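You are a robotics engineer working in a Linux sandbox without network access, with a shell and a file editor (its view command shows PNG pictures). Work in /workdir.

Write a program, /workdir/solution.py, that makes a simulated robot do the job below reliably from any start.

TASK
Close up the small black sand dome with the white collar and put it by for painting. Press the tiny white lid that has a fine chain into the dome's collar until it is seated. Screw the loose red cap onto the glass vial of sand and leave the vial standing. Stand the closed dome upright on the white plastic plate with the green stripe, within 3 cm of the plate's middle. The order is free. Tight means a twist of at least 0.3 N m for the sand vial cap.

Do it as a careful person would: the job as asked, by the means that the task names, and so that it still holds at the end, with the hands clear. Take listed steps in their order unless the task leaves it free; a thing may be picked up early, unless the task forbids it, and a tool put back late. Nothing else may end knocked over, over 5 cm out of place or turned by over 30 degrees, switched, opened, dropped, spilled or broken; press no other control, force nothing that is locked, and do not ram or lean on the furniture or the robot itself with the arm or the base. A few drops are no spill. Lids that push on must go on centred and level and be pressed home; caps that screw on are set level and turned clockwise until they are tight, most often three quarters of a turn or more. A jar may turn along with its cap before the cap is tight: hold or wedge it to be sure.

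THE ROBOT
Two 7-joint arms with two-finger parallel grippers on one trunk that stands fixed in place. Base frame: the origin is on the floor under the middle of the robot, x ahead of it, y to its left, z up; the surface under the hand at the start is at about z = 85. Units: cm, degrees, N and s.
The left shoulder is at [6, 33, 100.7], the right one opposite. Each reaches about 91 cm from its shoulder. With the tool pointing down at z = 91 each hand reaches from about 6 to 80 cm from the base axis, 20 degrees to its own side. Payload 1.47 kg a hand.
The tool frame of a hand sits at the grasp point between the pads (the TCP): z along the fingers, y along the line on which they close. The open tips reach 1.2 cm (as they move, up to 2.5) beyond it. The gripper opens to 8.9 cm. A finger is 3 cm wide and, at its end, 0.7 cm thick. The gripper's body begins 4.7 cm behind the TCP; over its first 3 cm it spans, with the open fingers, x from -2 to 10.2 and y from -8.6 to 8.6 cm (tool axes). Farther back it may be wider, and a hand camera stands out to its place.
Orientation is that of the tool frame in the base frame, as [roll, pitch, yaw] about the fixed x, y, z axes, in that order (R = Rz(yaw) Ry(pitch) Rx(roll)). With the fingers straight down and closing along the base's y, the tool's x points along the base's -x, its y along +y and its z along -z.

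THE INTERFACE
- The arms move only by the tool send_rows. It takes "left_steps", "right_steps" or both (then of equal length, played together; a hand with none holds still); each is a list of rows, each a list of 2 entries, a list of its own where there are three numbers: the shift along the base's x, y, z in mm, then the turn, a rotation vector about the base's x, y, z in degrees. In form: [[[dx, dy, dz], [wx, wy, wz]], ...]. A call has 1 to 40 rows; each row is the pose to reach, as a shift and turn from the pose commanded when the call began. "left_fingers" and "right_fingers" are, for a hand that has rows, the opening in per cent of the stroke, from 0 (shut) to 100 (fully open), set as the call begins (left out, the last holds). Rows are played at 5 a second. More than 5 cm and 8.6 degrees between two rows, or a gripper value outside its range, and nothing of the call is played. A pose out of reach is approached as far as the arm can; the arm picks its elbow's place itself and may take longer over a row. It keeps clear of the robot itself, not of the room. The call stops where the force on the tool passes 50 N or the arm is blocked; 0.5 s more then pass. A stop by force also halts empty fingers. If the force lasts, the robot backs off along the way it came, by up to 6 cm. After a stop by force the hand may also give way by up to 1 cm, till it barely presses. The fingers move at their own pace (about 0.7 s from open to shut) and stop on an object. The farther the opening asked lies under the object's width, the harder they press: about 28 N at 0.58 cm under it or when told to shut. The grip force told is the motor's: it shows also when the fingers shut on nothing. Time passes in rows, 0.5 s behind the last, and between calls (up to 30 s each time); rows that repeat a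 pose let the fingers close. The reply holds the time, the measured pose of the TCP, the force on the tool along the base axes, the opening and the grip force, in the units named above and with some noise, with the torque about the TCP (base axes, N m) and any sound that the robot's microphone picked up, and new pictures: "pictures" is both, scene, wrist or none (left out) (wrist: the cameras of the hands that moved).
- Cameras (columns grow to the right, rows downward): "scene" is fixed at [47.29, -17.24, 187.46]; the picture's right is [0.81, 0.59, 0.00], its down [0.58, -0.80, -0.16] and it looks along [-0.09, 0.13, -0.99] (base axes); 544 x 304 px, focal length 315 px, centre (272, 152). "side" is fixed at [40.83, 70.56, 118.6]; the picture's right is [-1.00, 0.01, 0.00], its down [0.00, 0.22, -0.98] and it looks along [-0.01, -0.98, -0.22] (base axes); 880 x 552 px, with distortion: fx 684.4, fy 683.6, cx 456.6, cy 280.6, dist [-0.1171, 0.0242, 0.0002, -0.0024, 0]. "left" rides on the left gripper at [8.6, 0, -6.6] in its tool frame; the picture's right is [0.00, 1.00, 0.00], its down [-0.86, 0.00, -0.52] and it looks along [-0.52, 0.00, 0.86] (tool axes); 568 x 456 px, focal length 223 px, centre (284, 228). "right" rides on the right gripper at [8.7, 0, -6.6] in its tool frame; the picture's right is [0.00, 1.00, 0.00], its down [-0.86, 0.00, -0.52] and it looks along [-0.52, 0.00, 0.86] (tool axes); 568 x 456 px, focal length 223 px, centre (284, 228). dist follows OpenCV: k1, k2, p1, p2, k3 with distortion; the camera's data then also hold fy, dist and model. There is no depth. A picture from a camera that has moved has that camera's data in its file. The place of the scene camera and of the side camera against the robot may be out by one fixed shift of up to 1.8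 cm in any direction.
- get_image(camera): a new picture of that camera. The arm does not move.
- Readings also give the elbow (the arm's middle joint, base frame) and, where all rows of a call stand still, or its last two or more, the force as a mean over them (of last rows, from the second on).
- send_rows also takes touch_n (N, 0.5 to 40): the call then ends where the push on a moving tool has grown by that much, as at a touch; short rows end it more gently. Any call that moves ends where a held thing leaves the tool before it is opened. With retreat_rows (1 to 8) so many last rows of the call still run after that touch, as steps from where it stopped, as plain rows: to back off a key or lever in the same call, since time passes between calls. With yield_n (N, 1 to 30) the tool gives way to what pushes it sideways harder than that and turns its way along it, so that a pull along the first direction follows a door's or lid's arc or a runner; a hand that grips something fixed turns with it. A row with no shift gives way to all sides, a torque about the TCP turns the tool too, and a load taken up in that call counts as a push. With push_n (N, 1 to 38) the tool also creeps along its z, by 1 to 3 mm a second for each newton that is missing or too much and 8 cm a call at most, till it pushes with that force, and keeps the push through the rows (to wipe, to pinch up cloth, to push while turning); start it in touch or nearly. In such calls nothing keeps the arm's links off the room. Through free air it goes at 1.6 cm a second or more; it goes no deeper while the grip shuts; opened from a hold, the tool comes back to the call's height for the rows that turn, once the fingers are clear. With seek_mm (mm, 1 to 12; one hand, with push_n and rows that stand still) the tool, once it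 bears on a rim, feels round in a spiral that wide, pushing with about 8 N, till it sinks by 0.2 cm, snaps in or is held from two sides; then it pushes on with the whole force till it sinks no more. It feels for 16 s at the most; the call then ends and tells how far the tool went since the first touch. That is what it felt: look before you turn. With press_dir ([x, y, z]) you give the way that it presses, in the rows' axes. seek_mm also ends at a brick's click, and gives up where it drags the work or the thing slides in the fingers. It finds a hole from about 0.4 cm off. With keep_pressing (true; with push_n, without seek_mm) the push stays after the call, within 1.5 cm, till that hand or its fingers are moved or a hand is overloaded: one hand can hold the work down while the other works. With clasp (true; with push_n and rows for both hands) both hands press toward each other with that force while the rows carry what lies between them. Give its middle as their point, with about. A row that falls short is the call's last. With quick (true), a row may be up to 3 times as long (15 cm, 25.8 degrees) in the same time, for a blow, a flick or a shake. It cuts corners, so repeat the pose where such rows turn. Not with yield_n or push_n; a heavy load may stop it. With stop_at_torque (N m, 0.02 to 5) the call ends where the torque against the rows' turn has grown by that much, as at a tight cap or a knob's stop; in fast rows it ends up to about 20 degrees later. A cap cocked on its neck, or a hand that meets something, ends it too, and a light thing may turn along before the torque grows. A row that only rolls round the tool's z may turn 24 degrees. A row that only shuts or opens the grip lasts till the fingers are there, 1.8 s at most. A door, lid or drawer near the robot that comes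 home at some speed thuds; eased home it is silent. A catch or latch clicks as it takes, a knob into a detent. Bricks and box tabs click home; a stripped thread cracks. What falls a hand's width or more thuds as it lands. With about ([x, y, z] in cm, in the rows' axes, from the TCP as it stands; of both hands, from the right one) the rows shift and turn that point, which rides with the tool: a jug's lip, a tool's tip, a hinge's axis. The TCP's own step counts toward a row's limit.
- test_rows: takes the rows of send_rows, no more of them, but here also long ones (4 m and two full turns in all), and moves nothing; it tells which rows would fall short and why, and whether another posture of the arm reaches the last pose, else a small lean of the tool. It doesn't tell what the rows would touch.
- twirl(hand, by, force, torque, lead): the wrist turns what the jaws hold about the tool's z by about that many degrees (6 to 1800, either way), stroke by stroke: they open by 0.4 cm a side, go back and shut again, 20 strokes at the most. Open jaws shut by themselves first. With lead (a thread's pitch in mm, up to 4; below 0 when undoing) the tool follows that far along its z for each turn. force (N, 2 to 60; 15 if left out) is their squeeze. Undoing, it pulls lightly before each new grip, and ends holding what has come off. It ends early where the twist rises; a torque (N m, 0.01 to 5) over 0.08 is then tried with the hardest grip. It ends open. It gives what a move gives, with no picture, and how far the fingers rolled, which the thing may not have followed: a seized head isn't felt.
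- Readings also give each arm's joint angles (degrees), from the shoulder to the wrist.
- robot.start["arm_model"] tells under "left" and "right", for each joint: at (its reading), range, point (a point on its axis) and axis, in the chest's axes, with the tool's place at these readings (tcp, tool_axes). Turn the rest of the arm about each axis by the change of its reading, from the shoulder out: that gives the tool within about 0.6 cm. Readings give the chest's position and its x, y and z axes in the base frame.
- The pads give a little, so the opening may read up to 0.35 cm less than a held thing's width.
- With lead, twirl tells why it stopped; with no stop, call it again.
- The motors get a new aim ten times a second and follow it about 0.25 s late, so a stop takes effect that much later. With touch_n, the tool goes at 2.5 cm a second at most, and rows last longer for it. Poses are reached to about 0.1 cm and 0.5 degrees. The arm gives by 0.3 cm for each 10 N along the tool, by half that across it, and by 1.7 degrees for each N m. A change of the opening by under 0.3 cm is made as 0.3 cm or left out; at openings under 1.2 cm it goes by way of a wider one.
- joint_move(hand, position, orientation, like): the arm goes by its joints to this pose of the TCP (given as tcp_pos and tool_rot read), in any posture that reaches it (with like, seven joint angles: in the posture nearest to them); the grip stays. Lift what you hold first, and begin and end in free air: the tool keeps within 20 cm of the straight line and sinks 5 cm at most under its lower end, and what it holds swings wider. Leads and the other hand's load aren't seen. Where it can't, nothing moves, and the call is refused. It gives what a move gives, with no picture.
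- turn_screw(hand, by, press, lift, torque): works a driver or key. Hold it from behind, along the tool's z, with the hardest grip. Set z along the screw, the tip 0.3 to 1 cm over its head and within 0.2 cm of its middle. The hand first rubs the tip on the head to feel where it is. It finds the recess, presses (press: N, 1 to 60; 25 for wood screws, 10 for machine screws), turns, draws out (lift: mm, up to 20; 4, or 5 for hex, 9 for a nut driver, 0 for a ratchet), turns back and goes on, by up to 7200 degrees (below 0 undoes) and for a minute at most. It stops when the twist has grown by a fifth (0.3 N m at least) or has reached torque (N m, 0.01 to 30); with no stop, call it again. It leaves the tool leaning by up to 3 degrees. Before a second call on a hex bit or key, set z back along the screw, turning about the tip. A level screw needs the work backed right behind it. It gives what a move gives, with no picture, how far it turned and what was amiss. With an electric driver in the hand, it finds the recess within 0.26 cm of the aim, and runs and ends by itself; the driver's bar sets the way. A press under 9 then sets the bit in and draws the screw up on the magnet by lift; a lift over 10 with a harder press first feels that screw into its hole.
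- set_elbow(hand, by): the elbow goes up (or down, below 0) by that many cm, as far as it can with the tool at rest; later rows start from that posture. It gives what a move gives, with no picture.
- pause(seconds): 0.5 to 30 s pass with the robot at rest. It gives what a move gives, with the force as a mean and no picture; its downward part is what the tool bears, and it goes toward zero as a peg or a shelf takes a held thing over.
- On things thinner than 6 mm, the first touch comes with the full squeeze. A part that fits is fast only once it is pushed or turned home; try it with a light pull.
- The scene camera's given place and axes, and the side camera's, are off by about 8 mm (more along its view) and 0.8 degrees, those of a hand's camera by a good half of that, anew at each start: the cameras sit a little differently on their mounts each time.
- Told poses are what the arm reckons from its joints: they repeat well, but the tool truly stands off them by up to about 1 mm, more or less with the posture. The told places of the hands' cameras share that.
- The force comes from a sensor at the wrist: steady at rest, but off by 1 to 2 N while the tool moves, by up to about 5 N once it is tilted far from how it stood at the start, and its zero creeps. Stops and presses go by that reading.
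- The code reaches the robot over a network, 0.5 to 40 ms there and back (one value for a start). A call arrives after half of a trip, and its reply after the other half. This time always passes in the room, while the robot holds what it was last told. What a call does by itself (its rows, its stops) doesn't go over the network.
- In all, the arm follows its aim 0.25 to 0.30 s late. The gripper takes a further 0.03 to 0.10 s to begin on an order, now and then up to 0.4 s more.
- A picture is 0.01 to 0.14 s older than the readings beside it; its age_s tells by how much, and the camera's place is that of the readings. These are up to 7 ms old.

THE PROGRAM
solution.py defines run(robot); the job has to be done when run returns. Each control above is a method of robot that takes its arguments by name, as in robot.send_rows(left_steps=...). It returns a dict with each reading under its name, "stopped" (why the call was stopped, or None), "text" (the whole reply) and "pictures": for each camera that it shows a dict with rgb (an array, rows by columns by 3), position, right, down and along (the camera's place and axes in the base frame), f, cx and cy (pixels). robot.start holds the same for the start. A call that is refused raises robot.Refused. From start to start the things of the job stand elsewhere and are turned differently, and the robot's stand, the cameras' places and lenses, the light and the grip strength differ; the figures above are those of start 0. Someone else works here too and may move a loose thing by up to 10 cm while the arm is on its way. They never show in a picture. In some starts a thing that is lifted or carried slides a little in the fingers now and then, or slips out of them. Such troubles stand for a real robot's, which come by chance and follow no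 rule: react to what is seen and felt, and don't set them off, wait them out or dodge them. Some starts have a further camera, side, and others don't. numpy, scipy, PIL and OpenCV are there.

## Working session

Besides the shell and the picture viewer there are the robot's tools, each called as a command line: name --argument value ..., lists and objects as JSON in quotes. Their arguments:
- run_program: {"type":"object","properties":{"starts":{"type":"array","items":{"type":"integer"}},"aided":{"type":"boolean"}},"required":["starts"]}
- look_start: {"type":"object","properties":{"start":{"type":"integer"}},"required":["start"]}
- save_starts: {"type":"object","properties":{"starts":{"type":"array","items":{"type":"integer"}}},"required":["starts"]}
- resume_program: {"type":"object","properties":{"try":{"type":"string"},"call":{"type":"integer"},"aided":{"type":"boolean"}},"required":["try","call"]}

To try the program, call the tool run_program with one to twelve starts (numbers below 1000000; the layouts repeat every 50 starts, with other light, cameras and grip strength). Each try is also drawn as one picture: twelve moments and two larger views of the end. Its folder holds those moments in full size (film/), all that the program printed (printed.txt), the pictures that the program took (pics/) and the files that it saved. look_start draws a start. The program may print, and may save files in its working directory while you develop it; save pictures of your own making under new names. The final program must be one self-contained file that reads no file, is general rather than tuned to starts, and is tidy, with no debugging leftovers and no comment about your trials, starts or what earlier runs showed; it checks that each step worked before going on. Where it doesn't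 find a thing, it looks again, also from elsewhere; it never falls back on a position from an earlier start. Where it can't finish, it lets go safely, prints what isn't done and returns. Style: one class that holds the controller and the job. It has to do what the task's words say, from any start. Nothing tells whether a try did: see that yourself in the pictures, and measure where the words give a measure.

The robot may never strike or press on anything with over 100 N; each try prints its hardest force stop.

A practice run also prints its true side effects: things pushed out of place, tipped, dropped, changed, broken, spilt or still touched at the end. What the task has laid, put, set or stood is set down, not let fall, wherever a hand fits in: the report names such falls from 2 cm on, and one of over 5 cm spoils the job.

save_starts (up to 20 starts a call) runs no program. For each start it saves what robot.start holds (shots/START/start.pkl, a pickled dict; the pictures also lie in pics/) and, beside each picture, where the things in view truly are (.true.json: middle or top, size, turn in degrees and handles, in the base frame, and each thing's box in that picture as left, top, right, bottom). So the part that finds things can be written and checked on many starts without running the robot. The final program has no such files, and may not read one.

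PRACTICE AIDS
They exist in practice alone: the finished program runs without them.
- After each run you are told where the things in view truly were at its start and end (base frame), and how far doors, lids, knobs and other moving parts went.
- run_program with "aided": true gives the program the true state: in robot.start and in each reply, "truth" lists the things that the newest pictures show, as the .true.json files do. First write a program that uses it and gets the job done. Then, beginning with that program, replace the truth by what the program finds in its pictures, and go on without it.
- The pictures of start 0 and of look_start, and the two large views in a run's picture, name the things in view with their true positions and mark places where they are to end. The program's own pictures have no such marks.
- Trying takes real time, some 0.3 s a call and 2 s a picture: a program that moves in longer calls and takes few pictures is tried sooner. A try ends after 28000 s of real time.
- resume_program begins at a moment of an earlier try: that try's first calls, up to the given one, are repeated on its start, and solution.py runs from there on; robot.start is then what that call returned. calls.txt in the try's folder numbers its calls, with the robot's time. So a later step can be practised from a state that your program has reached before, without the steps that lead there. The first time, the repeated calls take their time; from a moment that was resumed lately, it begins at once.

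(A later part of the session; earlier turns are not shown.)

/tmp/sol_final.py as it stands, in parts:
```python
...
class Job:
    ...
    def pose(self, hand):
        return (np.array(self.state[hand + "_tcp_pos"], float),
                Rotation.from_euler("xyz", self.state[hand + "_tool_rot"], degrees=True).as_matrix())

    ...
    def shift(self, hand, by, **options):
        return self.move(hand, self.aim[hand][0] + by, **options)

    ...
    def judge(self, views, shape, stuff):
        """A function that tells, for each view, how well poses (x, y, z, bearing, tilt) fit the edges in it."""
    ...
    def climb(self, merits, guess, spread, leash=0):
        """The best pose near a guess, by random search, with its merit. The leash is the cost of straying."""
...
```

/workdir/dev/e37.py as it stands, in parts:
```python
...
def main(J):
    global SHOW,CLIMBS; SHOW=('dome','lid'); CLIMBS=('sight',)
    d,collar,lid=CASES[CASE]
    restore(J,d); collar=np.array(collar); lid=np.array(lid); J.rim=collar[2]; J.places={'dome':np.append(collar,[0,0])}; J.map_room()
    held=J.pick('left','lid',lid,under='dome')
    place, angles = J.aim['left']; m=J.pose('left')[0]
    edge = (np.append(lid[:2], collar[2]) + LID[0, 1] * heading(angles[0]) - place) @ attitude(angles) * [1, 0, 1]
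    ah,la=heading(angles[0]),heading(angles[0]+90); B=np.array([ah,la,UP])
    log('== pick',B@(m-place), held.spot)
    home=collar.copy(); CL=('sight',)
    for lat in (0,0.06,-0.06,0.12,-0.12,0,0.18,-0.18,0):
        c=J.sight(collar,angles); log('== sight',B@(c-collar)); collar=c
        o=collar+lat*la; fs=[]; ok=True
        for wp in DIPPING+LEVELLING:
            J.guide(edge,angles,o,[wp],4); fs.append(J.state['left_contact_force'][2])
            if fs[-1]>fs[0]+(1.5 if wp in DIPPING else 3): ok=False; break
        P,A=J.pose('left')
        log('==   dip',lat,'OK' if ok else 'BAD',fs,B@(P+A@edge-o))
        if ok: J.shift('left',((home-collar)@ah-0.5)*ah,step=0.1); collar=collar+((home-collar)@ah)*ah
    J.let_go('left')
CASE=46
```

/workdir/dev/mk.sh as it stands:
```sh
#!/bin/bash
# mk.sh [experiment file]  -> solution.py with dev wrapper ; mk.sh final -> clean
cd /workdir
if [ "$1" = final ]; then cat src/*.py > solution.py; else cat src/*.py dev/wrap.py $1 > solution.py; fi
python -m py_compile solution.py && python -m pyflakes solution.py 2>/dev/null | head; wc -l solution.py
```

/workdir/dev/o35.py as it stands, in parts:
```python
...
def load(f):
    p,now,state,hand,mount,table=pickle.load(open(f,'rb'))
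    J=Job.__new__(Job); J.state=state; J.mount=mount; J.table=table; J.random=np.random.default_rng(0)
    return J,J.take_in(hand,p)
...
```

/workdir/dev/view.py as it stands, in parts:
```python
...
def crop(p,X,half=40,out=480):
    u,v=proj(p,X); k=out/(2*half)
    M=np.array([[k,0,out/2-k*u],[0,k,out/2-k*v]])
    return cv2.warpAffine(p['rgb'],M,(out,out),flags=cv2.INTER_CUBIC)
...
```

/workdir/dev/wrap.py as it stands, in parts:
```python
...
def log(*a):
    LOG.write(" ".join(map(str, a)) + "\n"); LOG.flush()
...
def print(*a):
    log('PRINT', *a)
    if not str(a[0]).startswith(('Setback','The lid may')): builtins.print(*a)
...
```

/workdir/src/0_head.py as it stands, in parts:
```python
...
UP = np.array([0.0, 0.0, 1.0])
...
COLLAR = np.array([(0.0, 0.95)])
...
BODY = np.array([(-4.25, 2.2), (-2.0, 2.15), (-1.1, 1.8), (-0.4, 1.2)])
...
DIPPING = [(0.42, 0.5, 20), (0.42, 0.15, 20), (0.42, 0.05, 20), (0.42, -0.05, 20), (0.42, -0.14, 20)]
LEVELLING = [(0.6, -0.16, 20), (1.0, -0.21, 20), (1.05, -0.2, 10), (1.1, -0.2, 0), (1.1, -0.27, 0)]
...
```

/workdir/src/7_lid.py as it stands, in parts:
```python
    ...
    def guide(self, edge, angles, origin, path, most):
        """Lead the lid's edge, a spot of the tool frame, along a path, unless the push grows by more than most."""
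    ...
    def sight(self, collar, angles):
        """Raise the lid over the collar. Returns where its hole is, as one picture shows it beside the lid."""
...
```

resume_program --try "073_start156" --call 95 --aided true

```text
start 156: the program ran to its end; ended at 455 s after 84 calls; force stops 0; side effects: none; picture: runs/083_start156/film.png
truly, at the start (base frame, cm): sand dome middle [52.3, 4.6, 87.2], turned -109.0 degrees; sand vial middle [41.9, 1.8, 88.3], turned 29.0 degrees; styrene plate middle [35.5, 14.5, 85.2], turned -54.0 degrees; sand vial cap middle [51.0, -13.0, 85.5], turned -90.0 degrees; needle file middle [56.7, 43.5, 85.1], turned -86.0 degrees; brass wire offcut middle [56.0, 6.5, 85.2], turned -88.0 degrees; pin vice middle [56.7, -5.3, 85.4], turned 84.0 degrees; ruled memo pad middle [64.7, 23.5, 85.2], turned -128.0 degrees; red marking pen middle [63.7, 32.6, 85.3], turned 136.0 degrees; steam dome middle [69.4, 20.6, 89.4], turned -124.0 degrees; fine paint brush middle [59.9, -17.3, 85.3], turned 82.0 degrees; lid chain toggle middle [66.9, 25.4, 85.6], turned to -9.2 degrees (shut 0.0, open 110.0); glue cap middle [72.2, 28.7, 92.0], turned -78.0 degrees; chained dome lid middle [68.6, 26.3, 86.0], turned 19.0 degrees; small parts bag middle [67.4, 31.4, 85.2]; silicone lid mould middle [63.0, 45.0, 86.6], turned -90.0 degrees
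truly, at the end (base frame, cm): sand dome middle [52.4, 4.3, 87.2], turned -111.0 degrees; sand vial middle [41.9, 1.8, 88.3], turned 29.0 degrees; styrene plate middle [35.5, 14.5, 85.2], turned -54.0 degrees; chained dome lid middle [52.4, 4.3, 89.3], turned -85.0 degrees; brass wire offcut middle [56.0, 6.5, 85.2], turned -88.0 degrees; pin vice middle [56.7, -5.3, 85.4], turned 84.0 degrees; sand vial cap middle [51.0, -13.0, 85.5], turned -90.0 degrees; engine black jar lid middle [70.0, -8.0, 88.8], turned -90.0 degrees; engine black paint jar middle [70.0, -8.0, 87.0], turned -90.0 degrees; steam dome middle [69.4, 20.6, 89.4], turned -124.0 degrees; ruled memo pad middle [64.7, 23.5, 85.2], turned -128.0 degrees; fine paint brush middle [59.9, -17.3, 85.3], turned 82.0 degrees; soft dusting brush middle [64.5, -19.0, 85.5], turned 96.0 degrees; cement brush cap middle [75.6, 23.7, 88.3], turned -94.0 degrees; glue cap middle [72.2, 28.7, 92.0], turned -78.0 degrees; weathering wash bottle cap middle [79.3, 21.1, 93.0], turned -98.0 degrees
truly, parts that move: lid chain toggle turns from 0 (shut) to 110 (open) degrees: -9.2 at the start, -9.2 to -9.2 on the way, -9.2 at the end
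```

```bash
cd /workdir; grep "^==" runs/083_start156/log.txt | cut -c1-200; sed -i 's/^CASE=52/CASE=46/' dev/e37.py; dev/mk.sh dev/e37.py
```

```text
== pick [-0.01  0.01  0.  ] [-0.01 -0.    2.13]
== sight [0.09 0.08 0.  ]
==   dip 0 OK [-0.2, -0.2, -0.2, -0.4, -0.4, -0.6, -0.4, -0.6, -0.6, -0.5] [ 1.1   0.01 -0.25]
== sight [-0.01 -0.01  0.  ]
==   dip 0.06 BAD [-0.4, -0.4, 1.0, 2.3] [0.43 0.08 0.1 ]
== sight [ 0.05 -0.02  0.  ]
==   dip -0.06 BAD [-0.5, -0.5, -0.4, 0.7, 2.4] [ 0.44  0.04 -0.01]
== sight [0.03 0.04 0.  ]
==   dip 0.12 BAD [0.0, 0.0, 1.9] [ 0.37 -0.01  0.13]
== sight [ 0.   -0.04  0.  ]
==   dip -0.12 BAD [-0.4, -0.5, -0.6, -0.5, 2.1] [ 0.4   0.06 -0.03]
== sight [ 0.02 -0.01  0.  ]
==   dip 0 BAD [-0.5, -0.4, -0.4, 1.3] [ 0.41 -0.    0.02]
== sight [-0.04  0.01  0.  ]
==   dip 0.18 BAD [-0.4, -0.3, 1.5] [0.43 0.   0.13]
== sight [0.04 0.01 0.  ]
==   dip -0.18 BAD [-0.7, -0.4, -0.3, 0.0, 2.4] [ 0.43  0.01 -0.04]
== sight [0.37 0.2  0.  ]
==   dip 0 OK [-0.6, -0.6, -0.5, -0.4, -0.5, -0.5, -0.5, -0.6, -0.3, -0.4] [ 1.04 -0.02 -0.3 ]
1474 solution.py
```

resume_program --try "073_start157" --call 91 --aided true

```text
start 157: the program ran to its end; ended at 475 s after 95 calls; force stops 0; side effects: none; picture: runs/084_start157/film.png
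truly, at the start (base frame, cm): sand dome middle [46.4, -1.7, 87.2], turned -150.0 degrees; sand vial middle [47.5, 5.9, 88.3], turned 42.0 degrees; styrene plate middle [47.7, -21.4, 85.2], turned -87.0 degrees; sand vial cap middle [56.0, -18.0, 85.5], turned -90.0 degrees; brass wire offcut middle [61.0, 1.5, 85.2], turned -88.0 degrees; pin vice middle [61.7, -10.3, 85.4], turned 84.0 degrees; ruled memo pad middle [69.7, 18.5, 85.2], turned -128.0 degrees; steam dome middle [74.4, 15.6, 89.4], turned -124.0 degrees; fine paint brush middle [64.9, -22.4, 85.3], turned 82.0 degrees
truly, at the end (base frame, cm): sand dome middle [46.1, -1.4, 87.2], turned -138.0 degrees; sand vial middle [47.5, 5.9, 88.3], turned 42.0 degrees; styrene plate middle [47.7, -21.4, 85.2], turned -87.0 degrees; chained dome lid middle [46.1, -1.4, 89.3], turned -102.0 degrees; brass wire offcut middle [61.0, 1.5, 85.2], turned -88.0 degrees; pin vice middle [61.7, -10.3, 85.4], turned 84.0 degrees; sand vial cap middle [56.0, -18.0, 85.5], turned -90.0 degrees; fine paint brush middle [64.9, -22.4, 85.3], turned 82.0 degrees; engine black jar lid middle [75.0, -13.0, 88.8], turned -90.0 degrees; engine black paint jar middle [75.0, -13.0, 87.0], turned -90.0 degrees; ruled memo pad middle [69.7, 18.5, 85.2], turned -128.0 degrees; steam dome middle [74.4, 15.6, 89.4], turned -124.0 degrees; soft dusting brush middle [69.5, -24.0, 85.5], turned 96.0 degrees; red marking pen middle [68.7, 27.6, 85.3], turned 136.0 degrees; small parts bag middle [72.4, 26.4, 85.2]; glue cap middle [77.2, 23.7, 92.0], turned -78.0 degrees
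```

```bash
cd /workdir; grep "^==" runs/084_start157/log.txt | cut -c1-200
```

```text
== pick [ 0.03 -0.01  0.07] [0.04 0.   2.2 ]
== sight [ 0.09 -0.05  0.  ]
==   dip 0 OK [-0.1, 0.2, -0.1, -0.1, 0.0, 0.2, 0.1, 0.2, -0.2, -0.1] [ 1.11  0.05 -0.24]
== sight [ 0.16 -0.31  0.  ]
==   dip 0.06 BAD [0.1, 0.2, 0.2, 0.0, 2.5] [ 0.44 -0.   -0.01]
== sight [0.37 0.26 0.  ]
==   dip -0.06 BAD [0.1, 0.3, 0.3, 0.3, 2.8] [ 0.4  -0.02 -0.01]
== sight [0. 0. 0.]
==   dip 0.12 BAD [-0.1, 0.2, 0.2, 0.2, 3.0] [ 0.41 -0.    0.03]
== sight [0.   0.01 0.  ]
==   dip -0.12 OK [0.5, 0.2, -0.1, 0.1, 0.2, 0.0, 0.0, -0.2, 0.0, 1.9] [ 1.08  0.08 -0.15]
== sight [ 0.2  -0.37  0.  ]
==   dip 0 BAD [0.0, -0.6, -0.1, 0.7, 2.5] [ 0.44 -0.01 -0.03]
== sight [0.39 0.28 0.  ]
==   dip 0.18 BAD [0.0, 0.2, 0.0, 2.4] [0.39 0.07 0.07]
== sight [-0.01 -0.04  0.  ]
==   dip -0.18 BAD [0.1, -0.3, -0.2, 0.2, 2.0] [ 0.43  0.03 -0.01]
== sight [0.01 0.04 0.  ]
==   dip 0 OK [-0.3, -0.1, -0.2, -0.2, 0.7, -0.1, 0.1, 0.0, -0.2, -0.2] [ 1.12  0.05 -0.22]
```

```bash
cd /workdir; python - <<'E'
s=open('dev/e37.py').read()
a=s.index("    home=collar"); b=s.index("    J.let_go")
s=s[:a]+'''    home=collar.copy()
    DIP=DIPPING[:3]+[(0.42,-0.03,20)]
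    VAR=dict(D=LEVELLING,E=[(0.6,-0.1,20),(1.0,-0.13,20),(1.05,-0.18,10),(1.1,-0.22,0),(1.1,-0.28,0)],
      F=[(0.5,-0.14,20),(0.75,-0.17,20),(0.9,-0.21,12),(1.2,-0.22,5),(1.2,-0.22,0),(1.2,-0.28,0)])
    for lat in (0,0.06,-0.06,-0.12):
      for name,path in VAR.items():
        c=J.sight(collar,angles); c=J.sight(c,angles) if np.linalg.norm(c-collar)>0.15 else c; sg=B@(c-collar); collar=c
        o=collar+lat*la; fs=[]; ok=True; hs=[]
        for wp in DIP+path:
            J.guide(edge,angles,o,[wp],4); fs.append(J.state['left_contact_force'][2]); P,A=J.pose('left'); hs.append(B@(P+A@edge-o))
            if fs[-1]>fs[0]+(1.5 if wp in DIP else 4.5): ok=False; break
        inn=ok and hs[-1][2]<-0.12
        log('==',name,lat,'OK ' if inn else 'BAD' if len(fs)>4 else 'dip',sg[:2],f'l{hs[3 if len(hs)>3 else -1][1]:.2f}',' '.join(f'{h[2]:.2f}/{f-fs[0]:.1f}' for h,f in list(zip(hs,fs))[2:]))
        if inn: J.shift('left',((home-collar)@ah-0.5)*ah,step=0.1); collar=collar+((home-collar)@ah)*ah
'''+s[b:]
open('dev/e37.py','w').write(s)
E
dev/mk.sh dev/e37.py; tail -1 dev/e37.py
```

```text
1478 solution.py
CASE=46
```

resume_program --try "073_start157" --call 91 --aided false

```text
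start 157: the program ran to its end; ended at 629 s after 172 calls; force stops 0; side effects: none; picture: runs/085_start157/film.png
truly, at the start (base frame, cm): sand dome middle [46.4, -1.7, 87.2], turned -150.0 degrees; sand vial middle [47.5, 5.9, 88.3], turned 42.0 degrees; styrene plate middle [47.7, -21.4, 85.2], turned -87.0 degrees; sand vial cap middle [56.0, -18.0, 85.5], turned -90.0 degrees; brass wire offcut middle [61.0, 1.5, 85.2], turned -88.0 degrees; pin vice middle [61.7, -10.3, 85.4], turned 84.0 degrees; ruled memo pad middle [69.7, 18.5, 85.2], turned -128.0 degrees; steam dome middle [74.4, 15.6, 89.4], turned -124.0 degrees; fine paint brush middle [64.9, -22.4, 85.3], turned 82.0 degrees
truly, at the end (base frame, cm): sand dome middle [44.4, -2.5, 87.2], turned -160.0 degrees; sand vial middle [47.5, 5.9, 88.3], turned 42.0 degrees; styrene plate middle [47.7, -21.4, 85.2], turned -87.0 degrees; chained dome lid middle [44.7, -2.4, 89.8], turned -111.0 degrees; brass wire offcut middle [61.0, 1.5, 85.2], turned -88.0 degrees; pin vice middle [61.7, -10.3, 85.4], turned 84.0 degrees; sand vial cap middle [56.0, -18.0, 85.5], turned -90.0 degrees; fine paint brush middle [64.9, -22.4, 85.3], turned 82.0 degrees; engine black jar lid middle [75.0, -13.0, 88.8], turned -90.0 degrees; ruled memo pad middle [69.7, 18.5, 85.2], turned -128.0 degrees; engine black paint jar middle [75.0, -13.0, 87.0], turned -90.0 degrees; steam dome middle [74.4, 15.6, 89.4], turned -124.0 degrees; soft dusting brush middle [69.5, -24.0, 85.5], turned 96.0 degrees; red marking pen middle [68.7, 27.6, 85.3], turned 136.0 degrees; small parts bag middle [72.4, 26.4, 85.2]; glue cap middle [77.2, 23.7, 92.0], turned -78.0 degrees
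```

```bash
cd /workdir; grep "^==" runs/085_start157/log.txt | cut -c1-200; sed -i 's/^CASE=46/CASE=52/' dev/e37.py; dev/mk.sh dev/e37.py
```

```text
== pick [ 0.03 -0.01  0.07] [0.04 0.   2.2 ]
== D 0 OK  [ 0.08 -0.06] l0.02 0.12/0.4 0.03/0.2 -0.06/0.2 -0.17/0.4 -0.19/0.1 -0.16/0.2 -0.22/1.0
== E 0 OK  [0.09 0.14] l0.08 0.06/0.2 -0.02/0.4 -0.03/-0.1 -0.14/0.0 -0.14/0.2 -0.20/0.1 -0.19/0.3
== F 0 OK  [0.04 0.24] l0.02 0.13/-0.1 0.00/-0.1 -0.09/0.0 -0.07/-0.1 -0.13/0.0 -0.21/-0.2 -0.15/0.2 -0.17/1.8
== D 0.06 BAD [0.09 0.24] l0.09 0.13/0.2 0.04/0.0 0.04/3.6 0.03/3.8 0.06/3.8 0.07/4.5 0.07/5.0
== E 0.06 BAD [-0.05  0.38] l0.11 0.08/0.3 0.03/1.1 0.03/2.6 0.00/2.9 0.12/5.9
== F 0.06 BAD [-0.44  0.17] l0.08 0.12/-0.2 0.02/-0.1 -0.04/1.8 -0.03/2.4 0.02/4.2 0.03/4.1 0.06/5.0
== D -0.06 BAD [-0.07  0.1 ] l0.02 0.13/-0.1 0.04/0.2 0.03/2.6 0.03/4.0 0.06/3.8 0.10/5.3
== E -0.06 OK  [0.16 0.54] l0.06 0.12/0.1 0.01/0.1 -0.04/0.0 -0.08/0.0 -0.13/0.1 -0.18/-0.1 -0.29/0.5
== F -0.06 OK  [ 0.1  -0.08] l0.00 0.11/0.3 0.04/0.0 -0.08/-0.2 -0.17/-0.1 -0.17/0.0 -0.24/0.1 -0.18/0.1 -0.21/2.2
== D -0.12 BAD [0.16 0.02] l0.05 0.05/0.3 0.05/0.4 0.01/3.4 -0.04/4.2 -0.02/3.9 0.04/4.5 0.04/5.9
== E -0.12 dip [ 0.11 -0.21] l0.09 0.13/1.3 0.10/2.4
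== F -0.12 BAD [ 0.11 -0.07] l0.07 0.09/0.2 -0.01/-0.1 -0.03/2.3 -0.02/2.8 0.01/3.8 0.08/5.2
1478 solution.py
```

resume_program --try "073_start156" --call 95 --aided true

```text
start 156: the program ran to its end; ended at 667 s after 187 calls; force stops 0; side effects: none; picture: runs/086_start156/film.png
truly, at the start (base frame, cm): sand dome middle [52.3, 4.6, 87.2], turned -109.0 degrees; sand vial middle [41.9, 1.8, 88.3], turned 29.0 degrees; styrene plate middle [35.5, 14.5, 85.2], turned -54.0 degrees; sand vial cap middle [51.0, -13.0, 85.5], turned -90.0 degrees; needle file middle [56.7, 43.5, 85.1], turned -86.0 degrees; brass wire offcut middle [56.0, 6.5, 85.2], turned -88.0 degrees; pin vice middle [56.7, -5.3, 85.4], turned 84.0 degrees; ruled memo pad middle [64.7, 23.5, 85.2], turned -128.0 degrees; red marking pen middle [63.7, 32.6, 85.3], turned 136.0 degrees; steam dome middle [69.4, 20.6, 89.4], turned -124.0 degrees; fine paint brush middle [59.9, -17.3, 85.3], turned 82.0 degrees; lid chain toggle middle [66.9, 25.4, 85.6], turned to -9.2 degrees (shut 0.0, open 110.0); glue cap middle [72.2, 28.7, 92.0], turned -78.0 degrees; chained dome lid middle [68.6, 26.3, 86.0], turned 19.0 degrees; small parts bag middle [67.4, 31.4, 85.2]; silicone lid mould middle [63.0, 45.0, 86.6], turned -90.0 degrees
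truly, at the end (base frame, cm): sand dome middle [52.0, 3.2, 87.2], turned -118.0 degrees; sand vial middle [41.9, 1.8, 88.3], turned 29.0 degrees; styrene plate middle [35.5, 14.5, 85.2], turned -54.0 degrees; chained dome lid middle [51.9, 3.4, 89.8], turned -87.0 degrees; brass wire offcut middle [56.0, 6.5, 85.2], turned -88.0 degrees; pin vice middle [56.7, -5.3, 85.4], turned 84.0 degrees; sand vial cap middle [51.0, -13.0, 85.5], turned -90.0 degrees; engine black jar lid middle [70.0, -8.0, 88.8], turned -90.0 degrees; engine black paint jar middle [70.0, -8.0, 87.0], turned -90.0 degrees; steam dome middle [69.4, 20.6, 89.4], turned -124.0 degrees; fine paint brush middle [59.9, -17.3, 85.3], turned 82.0 degrees; ruled memo pad middle [64.7, 23.5, 85.2], turned -128.0 degrees; soft dusting brush middle [64.5, -19.0, 85.5], turned 96.0 degrees; cement brush cap middle [75.6, 23.7, 88.3], turned -94.0 degrees; weathering wash bottle cap middle [79.3, 21.1, 93.0], turned -98.0 degrees; glue cap middle [72.2, 28.7, 92.0], turned -78.0 degrees
truly, parts that move: lid chain toggle turns from 0 (shut) to 110 (open) degrees: -9.2 at the start, -9.2 to -9.2 on the way, -9.2 at the end
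```

```bash
cd /workdir; grep "^==" runs/086_start156/log.txt | cut -c1-200; sed -i 's/^CASE=52/CASE=61/' dev/e37.py; dev/mk.sh dev/e37.py
```

```text
== pick [-0.01  0.05  0.05] [-0.01 -0.    2.18]
== D 0 OK  [0.07 0.13] l0.04 0.01/0.0 0.01/0.1 -0.08/2.0 -0.16/0.1 -0.24/-0.2 -0.22/0.1 -0.22/0.0
== E 0 OK  [-0.03  0.07] l0.03 0.10/0.0 0.01/0.1 -0.09/0.0 -0.10/-0.2 -0.14/0.1 -0.22/0.0 -0.30/0.1
== F 0 OK  [-0.02  0.06] l0.05 0.06/0.2 0.00/1.1 -0.01/2.9 -0.18/0.2 -0.19/0.2 -0.22/0.0 -0.25/0.0 -0.25/0.2
== D 0.06 OK  [-0.17  0.03] l0.05 -0.01/0.0 0.00/0.0 -0.12/-0.3 -0.18/0.1 -0.18/-0.2 -0.19/-0.2 -0.28/-0.2
== E 0.06 OK  [-0.02  0.09] l-0.01 0.09/-0.1 -0.05/-0.1 -0.10/-0.1 -0.09/-0.4 -0.18/0.0 -0.23/-0.1 -0.23/0.0
== F 0.06 OK  [-0.2   0.13] l0.01 0.07/-0.1 -0.03/-0.2 -0.12/0.0 -0.16/-0.1 -0.20/0.1 -0.20/0.0 -0.20/0.3 -0.23/1.8
== D -0.06 OK  [-0.03  0.12] l0.03 0.04/-0.4 -0.05/-0.3 -0.18/-0.3 -0.19/-0.1 -0.24/-0.3 -0.25/-0.1 -0.25/-0.1
== E -0.06 OK  [-0.04  0.01] l0.01 0.00/0.0 0.00/0.0 -0.12/-0.1 -0.12/-0.2 -0.16/0.0 -0.19/-0.1 -0.24/1.3
== F -0.06 OK  [-0.22  0.  ] l0.02 0.01/0.0 0.01/0.1 -0.20/-0.1 -0.20/-0.2 -0.22/-0.3 -0.26/-0.1 -0.26/0.1 -0.25/-0.2
== D -0.12 OK  [0.03 0.32] l-0.02 0.04/-0.1 -0.08/-0.2 -0.17/0.0 -0.19/-0.1 -0.21/0.0 -0.22/0.1 -0.26/1.6
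== E -0.12 OK  [0.09 0.21] l-0.01 0.01/0.1 -0.09/-0.1 -0.08/0.1 -0.11/-0.1 -0.20/0.0 -0.25/0.3 -0.25/0.0
== F -0.12 OK  [0.29 0.19] l0.03 0.08/0.0 -0.03/0.0 -0.14/0.1 -0.16/-0.1 -0.25/0.3 -0.25/0.2 -0.24/0.0 -0.25/2.4
1478 solution.py
```

resume_program --try "078_start161" --call 104 --aided true

```text
start 161: the program ran to its end; ended at 459 s after 83 calls; force stops 0; side effects: none; picture: runs/087_start161/film.png
truly, at the start (base frame, cm): sand dome middle [39.6, -3.4, 87.2], turned 10.0 degrees; sand vial middle [47.6, -8.1, 88.3], turned -149.0 degrees; styrene plate middle [36.7, -29.1, 85.2], turned 84.0 degrees; brass wire offcut middle [56.0, -3.5, 85.2], turned -88.0 degrees; ruled memo pad middle [64.7, 13.5, 85.2], turned -128.0 degrees; steam dome middle [69.4, 10.6, 89.4], turned -124.0 degrees; sand vial cap middle [51.0, -23.0, 85.5], turned -90.0 degrees; pin vice middle [56.7, -15.3, 85.4], turned 84.0 degrees; red marking pen middle [63.7, 22.6, 85.3], turned 136.0 degrees; chained dome lid middle [68.6, 16.3, 86.0], turned 19.0 degrees; glue cap middle [72.2, 18.7, 92.0], turned -78.0 degrees; needle file middle [56.7, 33.5, 85.1], turned -86.0 degrees; small parts bag middle [67.4, 21.4, 85.2]; glue bottle middle [72.2, 18.7, 89.1], turned -78.0 degrees; cement brush cap middle [75.6, 13.7, 88.3], turned -94.0 degrees; fine paint brush middle [60.0, -27.3, 85.3], turned 82.0 degrees
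truly, at the end (base frame, cm): sand dome middle [36.4, -7.4, 87.2], turned 22.0 degrees; sand vial middle [47.6, -8.1, 88.3], turned -149.0 degrees; styrene plate middle [36.7, -29.1, 85.2], turned 84.0 degrees; chained dome lid middle [36.4, -7.3, 89.6], turned -104.0 degrees; brass wire offcut middle [56.0, -3.5, 85.2], turned -88.0 degrees; sand vial cap middle [51.0, -23.0, 85.5], turned -90.0 degrees; pin vice middle [56.7, -15.3, 85.4], turned 84.0 degrees; fine paint brush middle [60.0, -27.3, 85.3], turned 82.0 degrees; ruled memo pad middle [64.7, 13.5, 85.2], turned -128.0 degrees; engine black jar lid middle [70.0, -18.0, 88.8], turned -90.0 degrees; engine black paint jar middle [70.0, -18.0, 87.0], turned -90.0 degrees; steam dome middle [69.4, 10.6, 89.4], turned -124.0 degrees; soft dusting brush middle [64.5, -29.0, 85.5], turned 96.0 degrees; sanding block middle [61.0, -45.0, 86.5], turned -82.0 degrees; red marking pen middle [63.7, 22.6, 85.3], turned 136.0 degrees; small parts bag middle [67.4, 21.4, 85.2]
```

```bash
cd /workdir; grep "^==" runs/087_start161/log.txt | cut -c1-200
```

```text
== pick [0.01 0.   0.  ] [ 0.01 -0.    2.13]
== D 0 OK  [ 0.05 -0.04] l-0.01 0.11/-0.2 0.01/-0.2 -0.13/0.1 -0.11/0.2 -0.18/-0.1 -0.14/-0.1 -0.24/-0.2
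== E 0 dip [0.04 0.04] l0.04 0.19/2.0
== F 0 dip [ 0.06 -0.02] l0.04 0.18/2.4
== D 0.06 dip [0.03 0.07] l-0.01 
== E 0.06 dip [-0.02 -0.01] l0.03 0.21/2.8
== F 0.06 dip [-0.01 -0.03] l-0.00 0.19/2.6
== D -0.06 dip [-0.01  0.03] l0.02 
== E -0.06 dip [ 0.03 -0.04] l0.06 0.20/2.5
== F -0.06 dip [-0.01  0.02] l-0.01 0.20/2.2
== D -0.12 dip [ 0.06 -0.  ] l0.06 0.19/2.8
== E -0.12 dip [0.1  0.07] l0.05 0.19/1.8
== F -0.12 dip [ 0.03 -0.04] l-0.00 0.18/2.9
```

```bash
cd /workdir; grep "look l\|climb\|mv l" runs/087_start161/log.txt | sed 's/  */ /g' | cut -c1-170 | head -40; python - <<'E'
from PIL import Image
import pickle,re,glob
o=Image.new('RGB',(1600,1000))
for r,d in enumerate(('087_start161','085_start157')):
  fs=sorted(glob.glob(f'runs/{d}/v*.pkl'),key=lambda f:int(re.findall(r'/v(\d+)',f)[0]))
  for k,f in enumerate([fs[0],fs[1],fs[4],fs[-1]]):
        p=pickle.load(open(f,'rb'))[0]; x,y=286,270
        o.paste(Image.fromarray(p['rgb']).crop((x-40,y-60,x+40,y+40)).resize((400,500),Image.LANCZOS),(400*k,500*r))
o.save('/tmp/a.png')
E
```

```text
 mv l #2 [36.99, -7.55, 92.71] [128. -0. 0.] F [0.0, -0.3, 0.2] Tz 0.01 g 1.9 0.0 
 mv l #3 [37.0, -7.54, 92.26] [128. -0. 0.] F [0.1, -0.5, 0.2] Tz 0.02 g 1.9 0.0 
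 look l v7 [ 36.7 -8. 93.5 128. -0. 0. ] [dome [36.7, -8.0, 87.2] tilt=0] [lid [36.6, -8.0, 91.2] tilt=5]
 climb ([36.71 -7.94 89.42 0. 0. ],0.75)
 climb ([ 36.69 -8.03 91.48 -123.89 0. ],0.42)
 mv l #8 [36.22, -7.24, 92.83] [128. -20. 0.] F [0.1, -0.4, 0.0] Tz 0.02 g 1.43 18.1 
 mv l #9 [36.2, -7.23, 92.49] [128. -20. 0.] F [0.2, -0.2, -0.3] Tz 0.02 g 1.43 18.6 
 mv l #10 [36.2, -7.22, 92.39] [128. -20. 0.] F [0.0, -0.1, -0.2] Tz 0.02 g 1.43 18.2 
 mv l #11 [36.21, -7.2, 92.29] [128. -20. 0.] F [0.1, -0.2, -0.2] Tz 0.02 g 1.43 17.6 
 mv l #12 [36.02, -7.09, 92.15] [128. -20. 0.] F [0.1, -0.2, 0.1] Tz 0.02 g 1.43 17.7 
 mv l #13 [35.78, -6.77, 92.17] [128. -20. 0.] F [-0.2, -0.2, 0.2] Tz 0.03 g 1.43 18.0 
 mv l #14 [36.13, -7.13, 92.13] [128. -10. 0.] F [0.2, -0.3, -0.1] Tz 0.02 g 1.43 18.3 
 mv l #15 [36.43, -7.42, 92.12] [128. -0. 0.] F [0.1, -0.1, -0.1] Tz 0.02 g 1.43 18.3 
 mv l #16 [36.42, -7.42, 92.02] [128. -0. 0.] F [-0.1, -0.1, -0.2] Tz 0.01 g 1.43 18.0 
 look l v20 [ 36.8 -7.9 93.5 128. -0. 0. ] [dome [36.5, -7.5, 87.2] tilt=0] [lid [36.7, -8.0, 91.1] tilt=5]
 climb ([36.69 -7.97 89.42 0. 0. ],0.59)
 climb ([ 36.75 -8.05 91.42 172.8 0.14],0.44)
 mv l #21 [36.17, -7.26, 92.83] [128. -20. 0.] F [0.6, -0.3, 0.5] Tz 0.0 g 1.43 17.8 
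 mv l #22 [36.17, -7.28, 92.51] [128. -20. 0.] F [0.6, -0.1, 0.6] Tz 0.0 g 1.43 18.1 
 mv l #23 [36.18, -7.29, 92.47] [128. -20. 0.] F [0.7, -0.4, 2.5] Tz 0.0 g 1.43 18.4 
 look l v26 [ 36.7 -7.9 93.5 128. -0. 0. ] [dome [36.5, -7.5, 87.2] tilt=0] [lid [36.7, -8.0, 91.2] tilt=5]
 climb ([36.66 -7.91 89.42 0. 0. ],0.60)
 climb ([ 36.74 -8.08 91.5 -142. 0.2 ],0.43)
 mv l #27 [36.15, -7.23, 92.89] [128. -20. 0.] F [0.1, -0.6, 0.2] Tz 0.03 g 1.43 18.2 
 mv l #28 [36.15, -7.22, 92.48] [128. -20. 0.] F [0.0, -0.4, 1.2] Tz 0.03 g 1.43 18.0 
 mv l #29 [36.15, -7.22, 92.46] [128. -20. 0.] F [0.2, -0.4, 2.6] Tz 0.02 g 1.43 18.1 
 look l v32 [ 36.7 -7.9 93.5 128. -0. 0. ] [dome [36.5, -7.5, 87.2] tilt=0] [lid [36.6, -7.9, 91.1] tilt=5]
 climb ([36.59 -7.93 89.42 0. 0. ],0.62)
 climb ([ 36.64 -7.97 91.46 173.1 0.14],0.44)
 mv l #33 [36.04, -7.25, 92.87] [128. -20. 0.] F [0.3, -0.5, -0.3] Tz 0.02 g 1.43 18.5 
 mv l #34 [36.05, -7.23, 92.47] [128. -20. 0.] F [0.2, -0.7, 1.5] Tz 0.03 g 1.43 18.4 
 look l v37 [ 36.6 -7.9 93.5 128. -0. 0. ] [dome [36.5, -7.5, 87.2] tilt=0] [lid [36.5, -7.9, 91.1] tilt=5]
 climb ([36.6 -7.95 89.42 0. 0. ],0.63)
 climb ([ 36.6 -8.04 91.47 173.1 0.28],0.42)
 mv l #38 [36.06, -7.26, 92.85] [128. -20. 0.] F [0.3, -0.2, -0.3] Tz 0.01 g 1.43 17.9 
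 mv l #39 [36.01, -7.24, 92.54] [128. -20. 0.] F [0.1, -0.5, 0.2] Tz 0.02 g 1.43 17.9 
 mv l #40 [36.05, -7.27, 92.48] [128. -20. 0.] F [0.4, -0.4, 2.5] Tz 0.01 g 1.43 18.2 
 look l v43 [ 36.6 -7.9 93.5 128. -0. 0. ] [dome [36.5, -7.5, 87.2] tilt=0] [lid [36.6, -7.9, 91.1] tilt=6]
 climb ([36.61 -7.96 89.42 0. 0. ],0.63)
 climb ([ 36.62 -8.08 91.46 -168.66 0.22],0.44)
```

View /tmp/a.png

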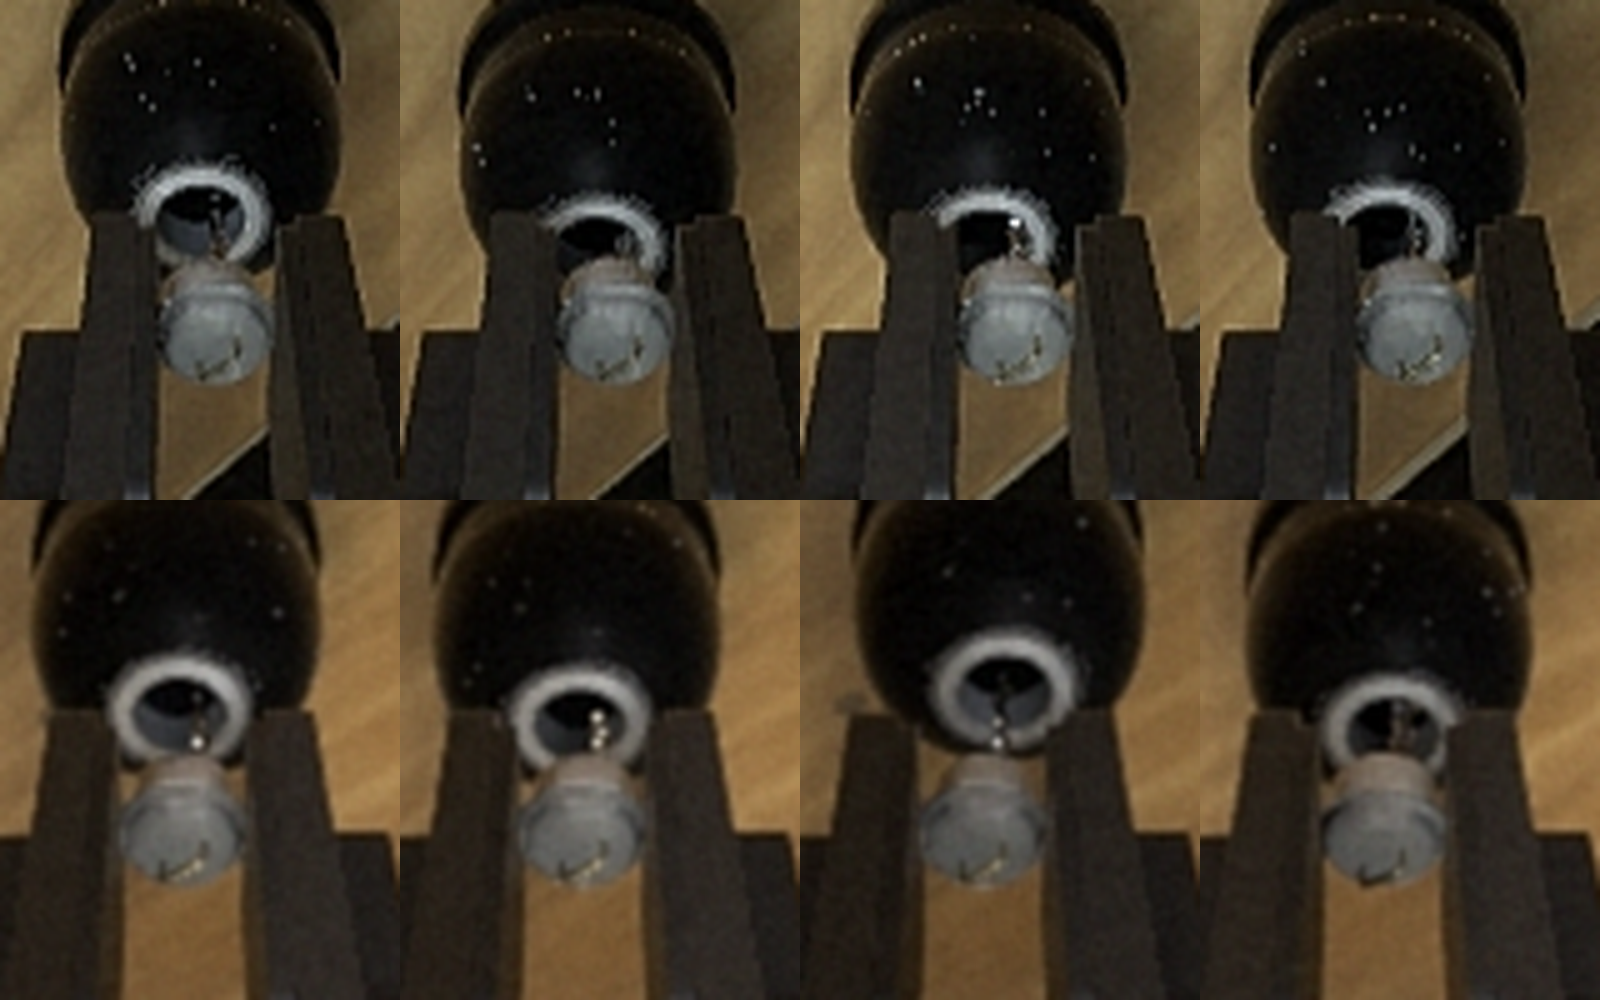

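```bash
cd /workdir; cat > dev/o36.py <<'E'
import sys; sys.path.insert(0,'dev')
from o35 import *
BORE=np.array([(0,0.6)])
def t(f,collar):
    J,v=load(f); P,A=J.pose('left'); la=A[:,1]; ah=np.cross(la,UP); B=np.array([ah,la,UP]); v.free[:]=1
    now=pickle.load(open(f,'rb'))[1]
    tr=B@(np.array(now['sand dome']['centre'])-collar) if now else np.zeros(3)
    base=P+A@[0,0,2.15]; base[2]=collar[2]; out=[]
    j=[J.judge([v],*k) for k in ((BORE,None),(COLLAR,'white'),(BODY,'black'))]
    for w in ((1,1,0),(1,1,1),(1,2,2)):
        r,m=J.climb(lambda p:sum(a*b(p) for a,b in zip(w,j)),np.append(base,[0,0]),np.array([0.25,0.25,0,0,0]),0.05)
        out.append(f"{(B@(r[:3]-collar))[:2]} {m:.2f}")
    print(f.split('/')[-1],'true',tr[:2],'off',(B@(base-collar))[:2],' | '.join(out))
for d,c in (('087_start161',[36.75,-7.98,89.42]),('086_start156',[52.48,4.48,89.39]),('084_start157',[46.03,-1.53,89.27])):
    for f in sorted(glob.glob(f'runs/{d}/v*.pkl'),key=lambda f:int(re.findall(r'/v(\d+)',f)[0]))[:9]: t(f,np.array(c))
E
python dev/o36.py
```

```text
v7.pkl true [0.01 0.04] off [0.05 0.03] [ 0.05 -0.01] 1.14 | [ 0.05 -0.  ] 1.50 | [ 0.05 -0.  ] 2.26
v20.pkl true [ 0.53 -0.1 ] off [ 0.03 -0.01] [ 0.48 -0.14] 0.87 | [ 0.49 -0.14] 1.21 | [ 0.49 -0.15] 1.85
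v26.pkl true [ 0.53 -0.1 ] off [0.05 0.02] [ 0.49 -0.15] 0.89 | [ 0.5  -0.13] 1.24 | [ 0.5  -0.14] 1.91
v32.pkl true [ 0.53 -0.11] off [0.14 0.03] [ 0.52 -0.14] 0.85 | [ 0.52 -0.13] 1.22 | [ 0.52 -0.14] 1.88
v37.pkl true [ 0.53 -0.1 ] off [0.12 0.1 ] [ 0.49 -0.15] 0.80 | [ 0.49 -0.12] 1.15 | [ 0.49 -0.13] 1.79
v43.pkl true [ 0.53 -0.1 ] off [0.11 0.07] [ 0.5  -0.14] 0.83 | [ 0.5  -0.12] 1.17 | [ 0.5  -0.12] 1.81
v49.pkl true [ 0.53 -0.11] off [0.12 0.07] [ 0.51 -0.12] 0.82 | [ 0.51 -0.1 ] 1.20 | [ 0.51 -0.1 ] 1.86
v54.pkl true [ 0.53 -0.1 ] off [0.1  0.07] [ 0.53 -0.14] 0.80 | [ 0.54 -0.13] 1.15 | [ 0.55 -0.13] 1.79
v60.pkl true [ 0.53 -0.11] off [0.17 0.04] [ 0.52 -0.15] 0.83 | [ 0.52 -0.13] 1.20 | [ 0.52 -0.14] 1.86
v7.pkl true [-0.06  0.06] off [-0.01  0.01] [0.04 0.01] 0.95 | [ 0.07 -0.01] 1.19 | [ 0.07 -0.01] 1.74
v20.pkl true [-0.11  0.14] off [-0.02  0.14] [-0.06  0.09] 1.00 | [-0.05  0.08] 1.24 | [-0.05  0.08] 1.84
v33.pkl true [-0.11  0.15] off [-0.   0.2] [-0.05  0.14] 0.99 | [-0.02  0.12] 1.23 | [-0.03  0.11] 1.82
v47.pkl true [0.06 0.25] off [-0.04  0.24] [0.17 0.17] 0.83 | [0.19 0.16] 1.08 | [0.19 0.15] 1.62
v50.pkl true [-0.38  0.22] off [0.17 0.36] [-0.26  0.22] 0.93 | [-0.2  0.2] 1.26 | [-0.22  0.2 ] 1.93
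v63.pkl true [-0.21  0.32] off [-0.05  0.3 ] [-0.06  0.27] 0.95 | [-0.03  0.26] 1.18 | [-0.03  0.25] 1.74
v76.pkl true [-0.35  0.34] off [-0.09  0.35] [-0.22  0.32] 1.04 | [-0.18  0.31] 1.27 | [-0.19  0.3 ] 1.91
v79.pkl true [-0.27  0.39] off [-0.21  0.4 ] [-0.24  0.42] 1.02 | [-0.22  0.4 ] 1.23 | [-0.23  0.39] 1.82
v93.pkl true [-0.4   0.44] off [-0.07  0.49] [-0.36  0.42] 1.03 | [-0.32  0.42] 1.28 | [-0.36  0.42] 1.96
v7.pkl true [-0.11 -0.13] off [-0.03  0.  ] [0.07 0.02] 1.01 | [0.08 0.01] 1.31 | [0.08 0.01] 1.98
v21.pkl true [ 0.31 -0.16] off [-0.01 -0.04] [ 0.51 -0.01] 0.86 | [ 0.52 -0.03] 1.11 | [ 0.52 -0.04] 1.65
v29.pkl true [ 0.31 -0.16] off [ 0.25 -0.41] [0.51 0.01] 0.92 | [0.52 0.  ] 1.22 | [0.51 0.01] 1.84
v37.pkl true [ 0.31 -0.16] off [ 0.55 -0.07] [ 0.52 -0.05] 0.99 | [ 0.52 -0.06] 1.28 | [ 0.52 -0.07] 1.93
v45.pkl true [ 0.31 -0.16] off [ 0.59 -0.07] [ 0.52 -0.04] 1.01 | [ 0.52 -0.06] 1.31 | [ 0.52 -0.06] 2.01
v59.pkl true [ 0.3 -0.3] off [ 0.07 -0.07] [ 0.59 -0.15] 0.74 | [ 0.59 -0.21] 1.02 | [ 0.6  -0.22] 1.54
v67.pkl true [ 0.3 -0.3] off [ 0.26 -0.49] [ 0.59 -0.16] 0.93 | [ 0.59 -0.18] 1.22 | [ 0.59 -0.17] 1.82
v74.pkl true [ 0.44 -0.33] off [ 0.65 -0.17] [ 0.56 -0.15] 1.02 | [ 0.58 -0.16] 1.33 | [ 0.57 -0.16] 2.04
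v82.pkl true [ 0.44 -0.32] off [ 0.63 -0.15] [ 0.57 -0.14] 0.97 | [ 0.57 -0.16] 1.28 | [ 0.57 -0.16] 1.97
```

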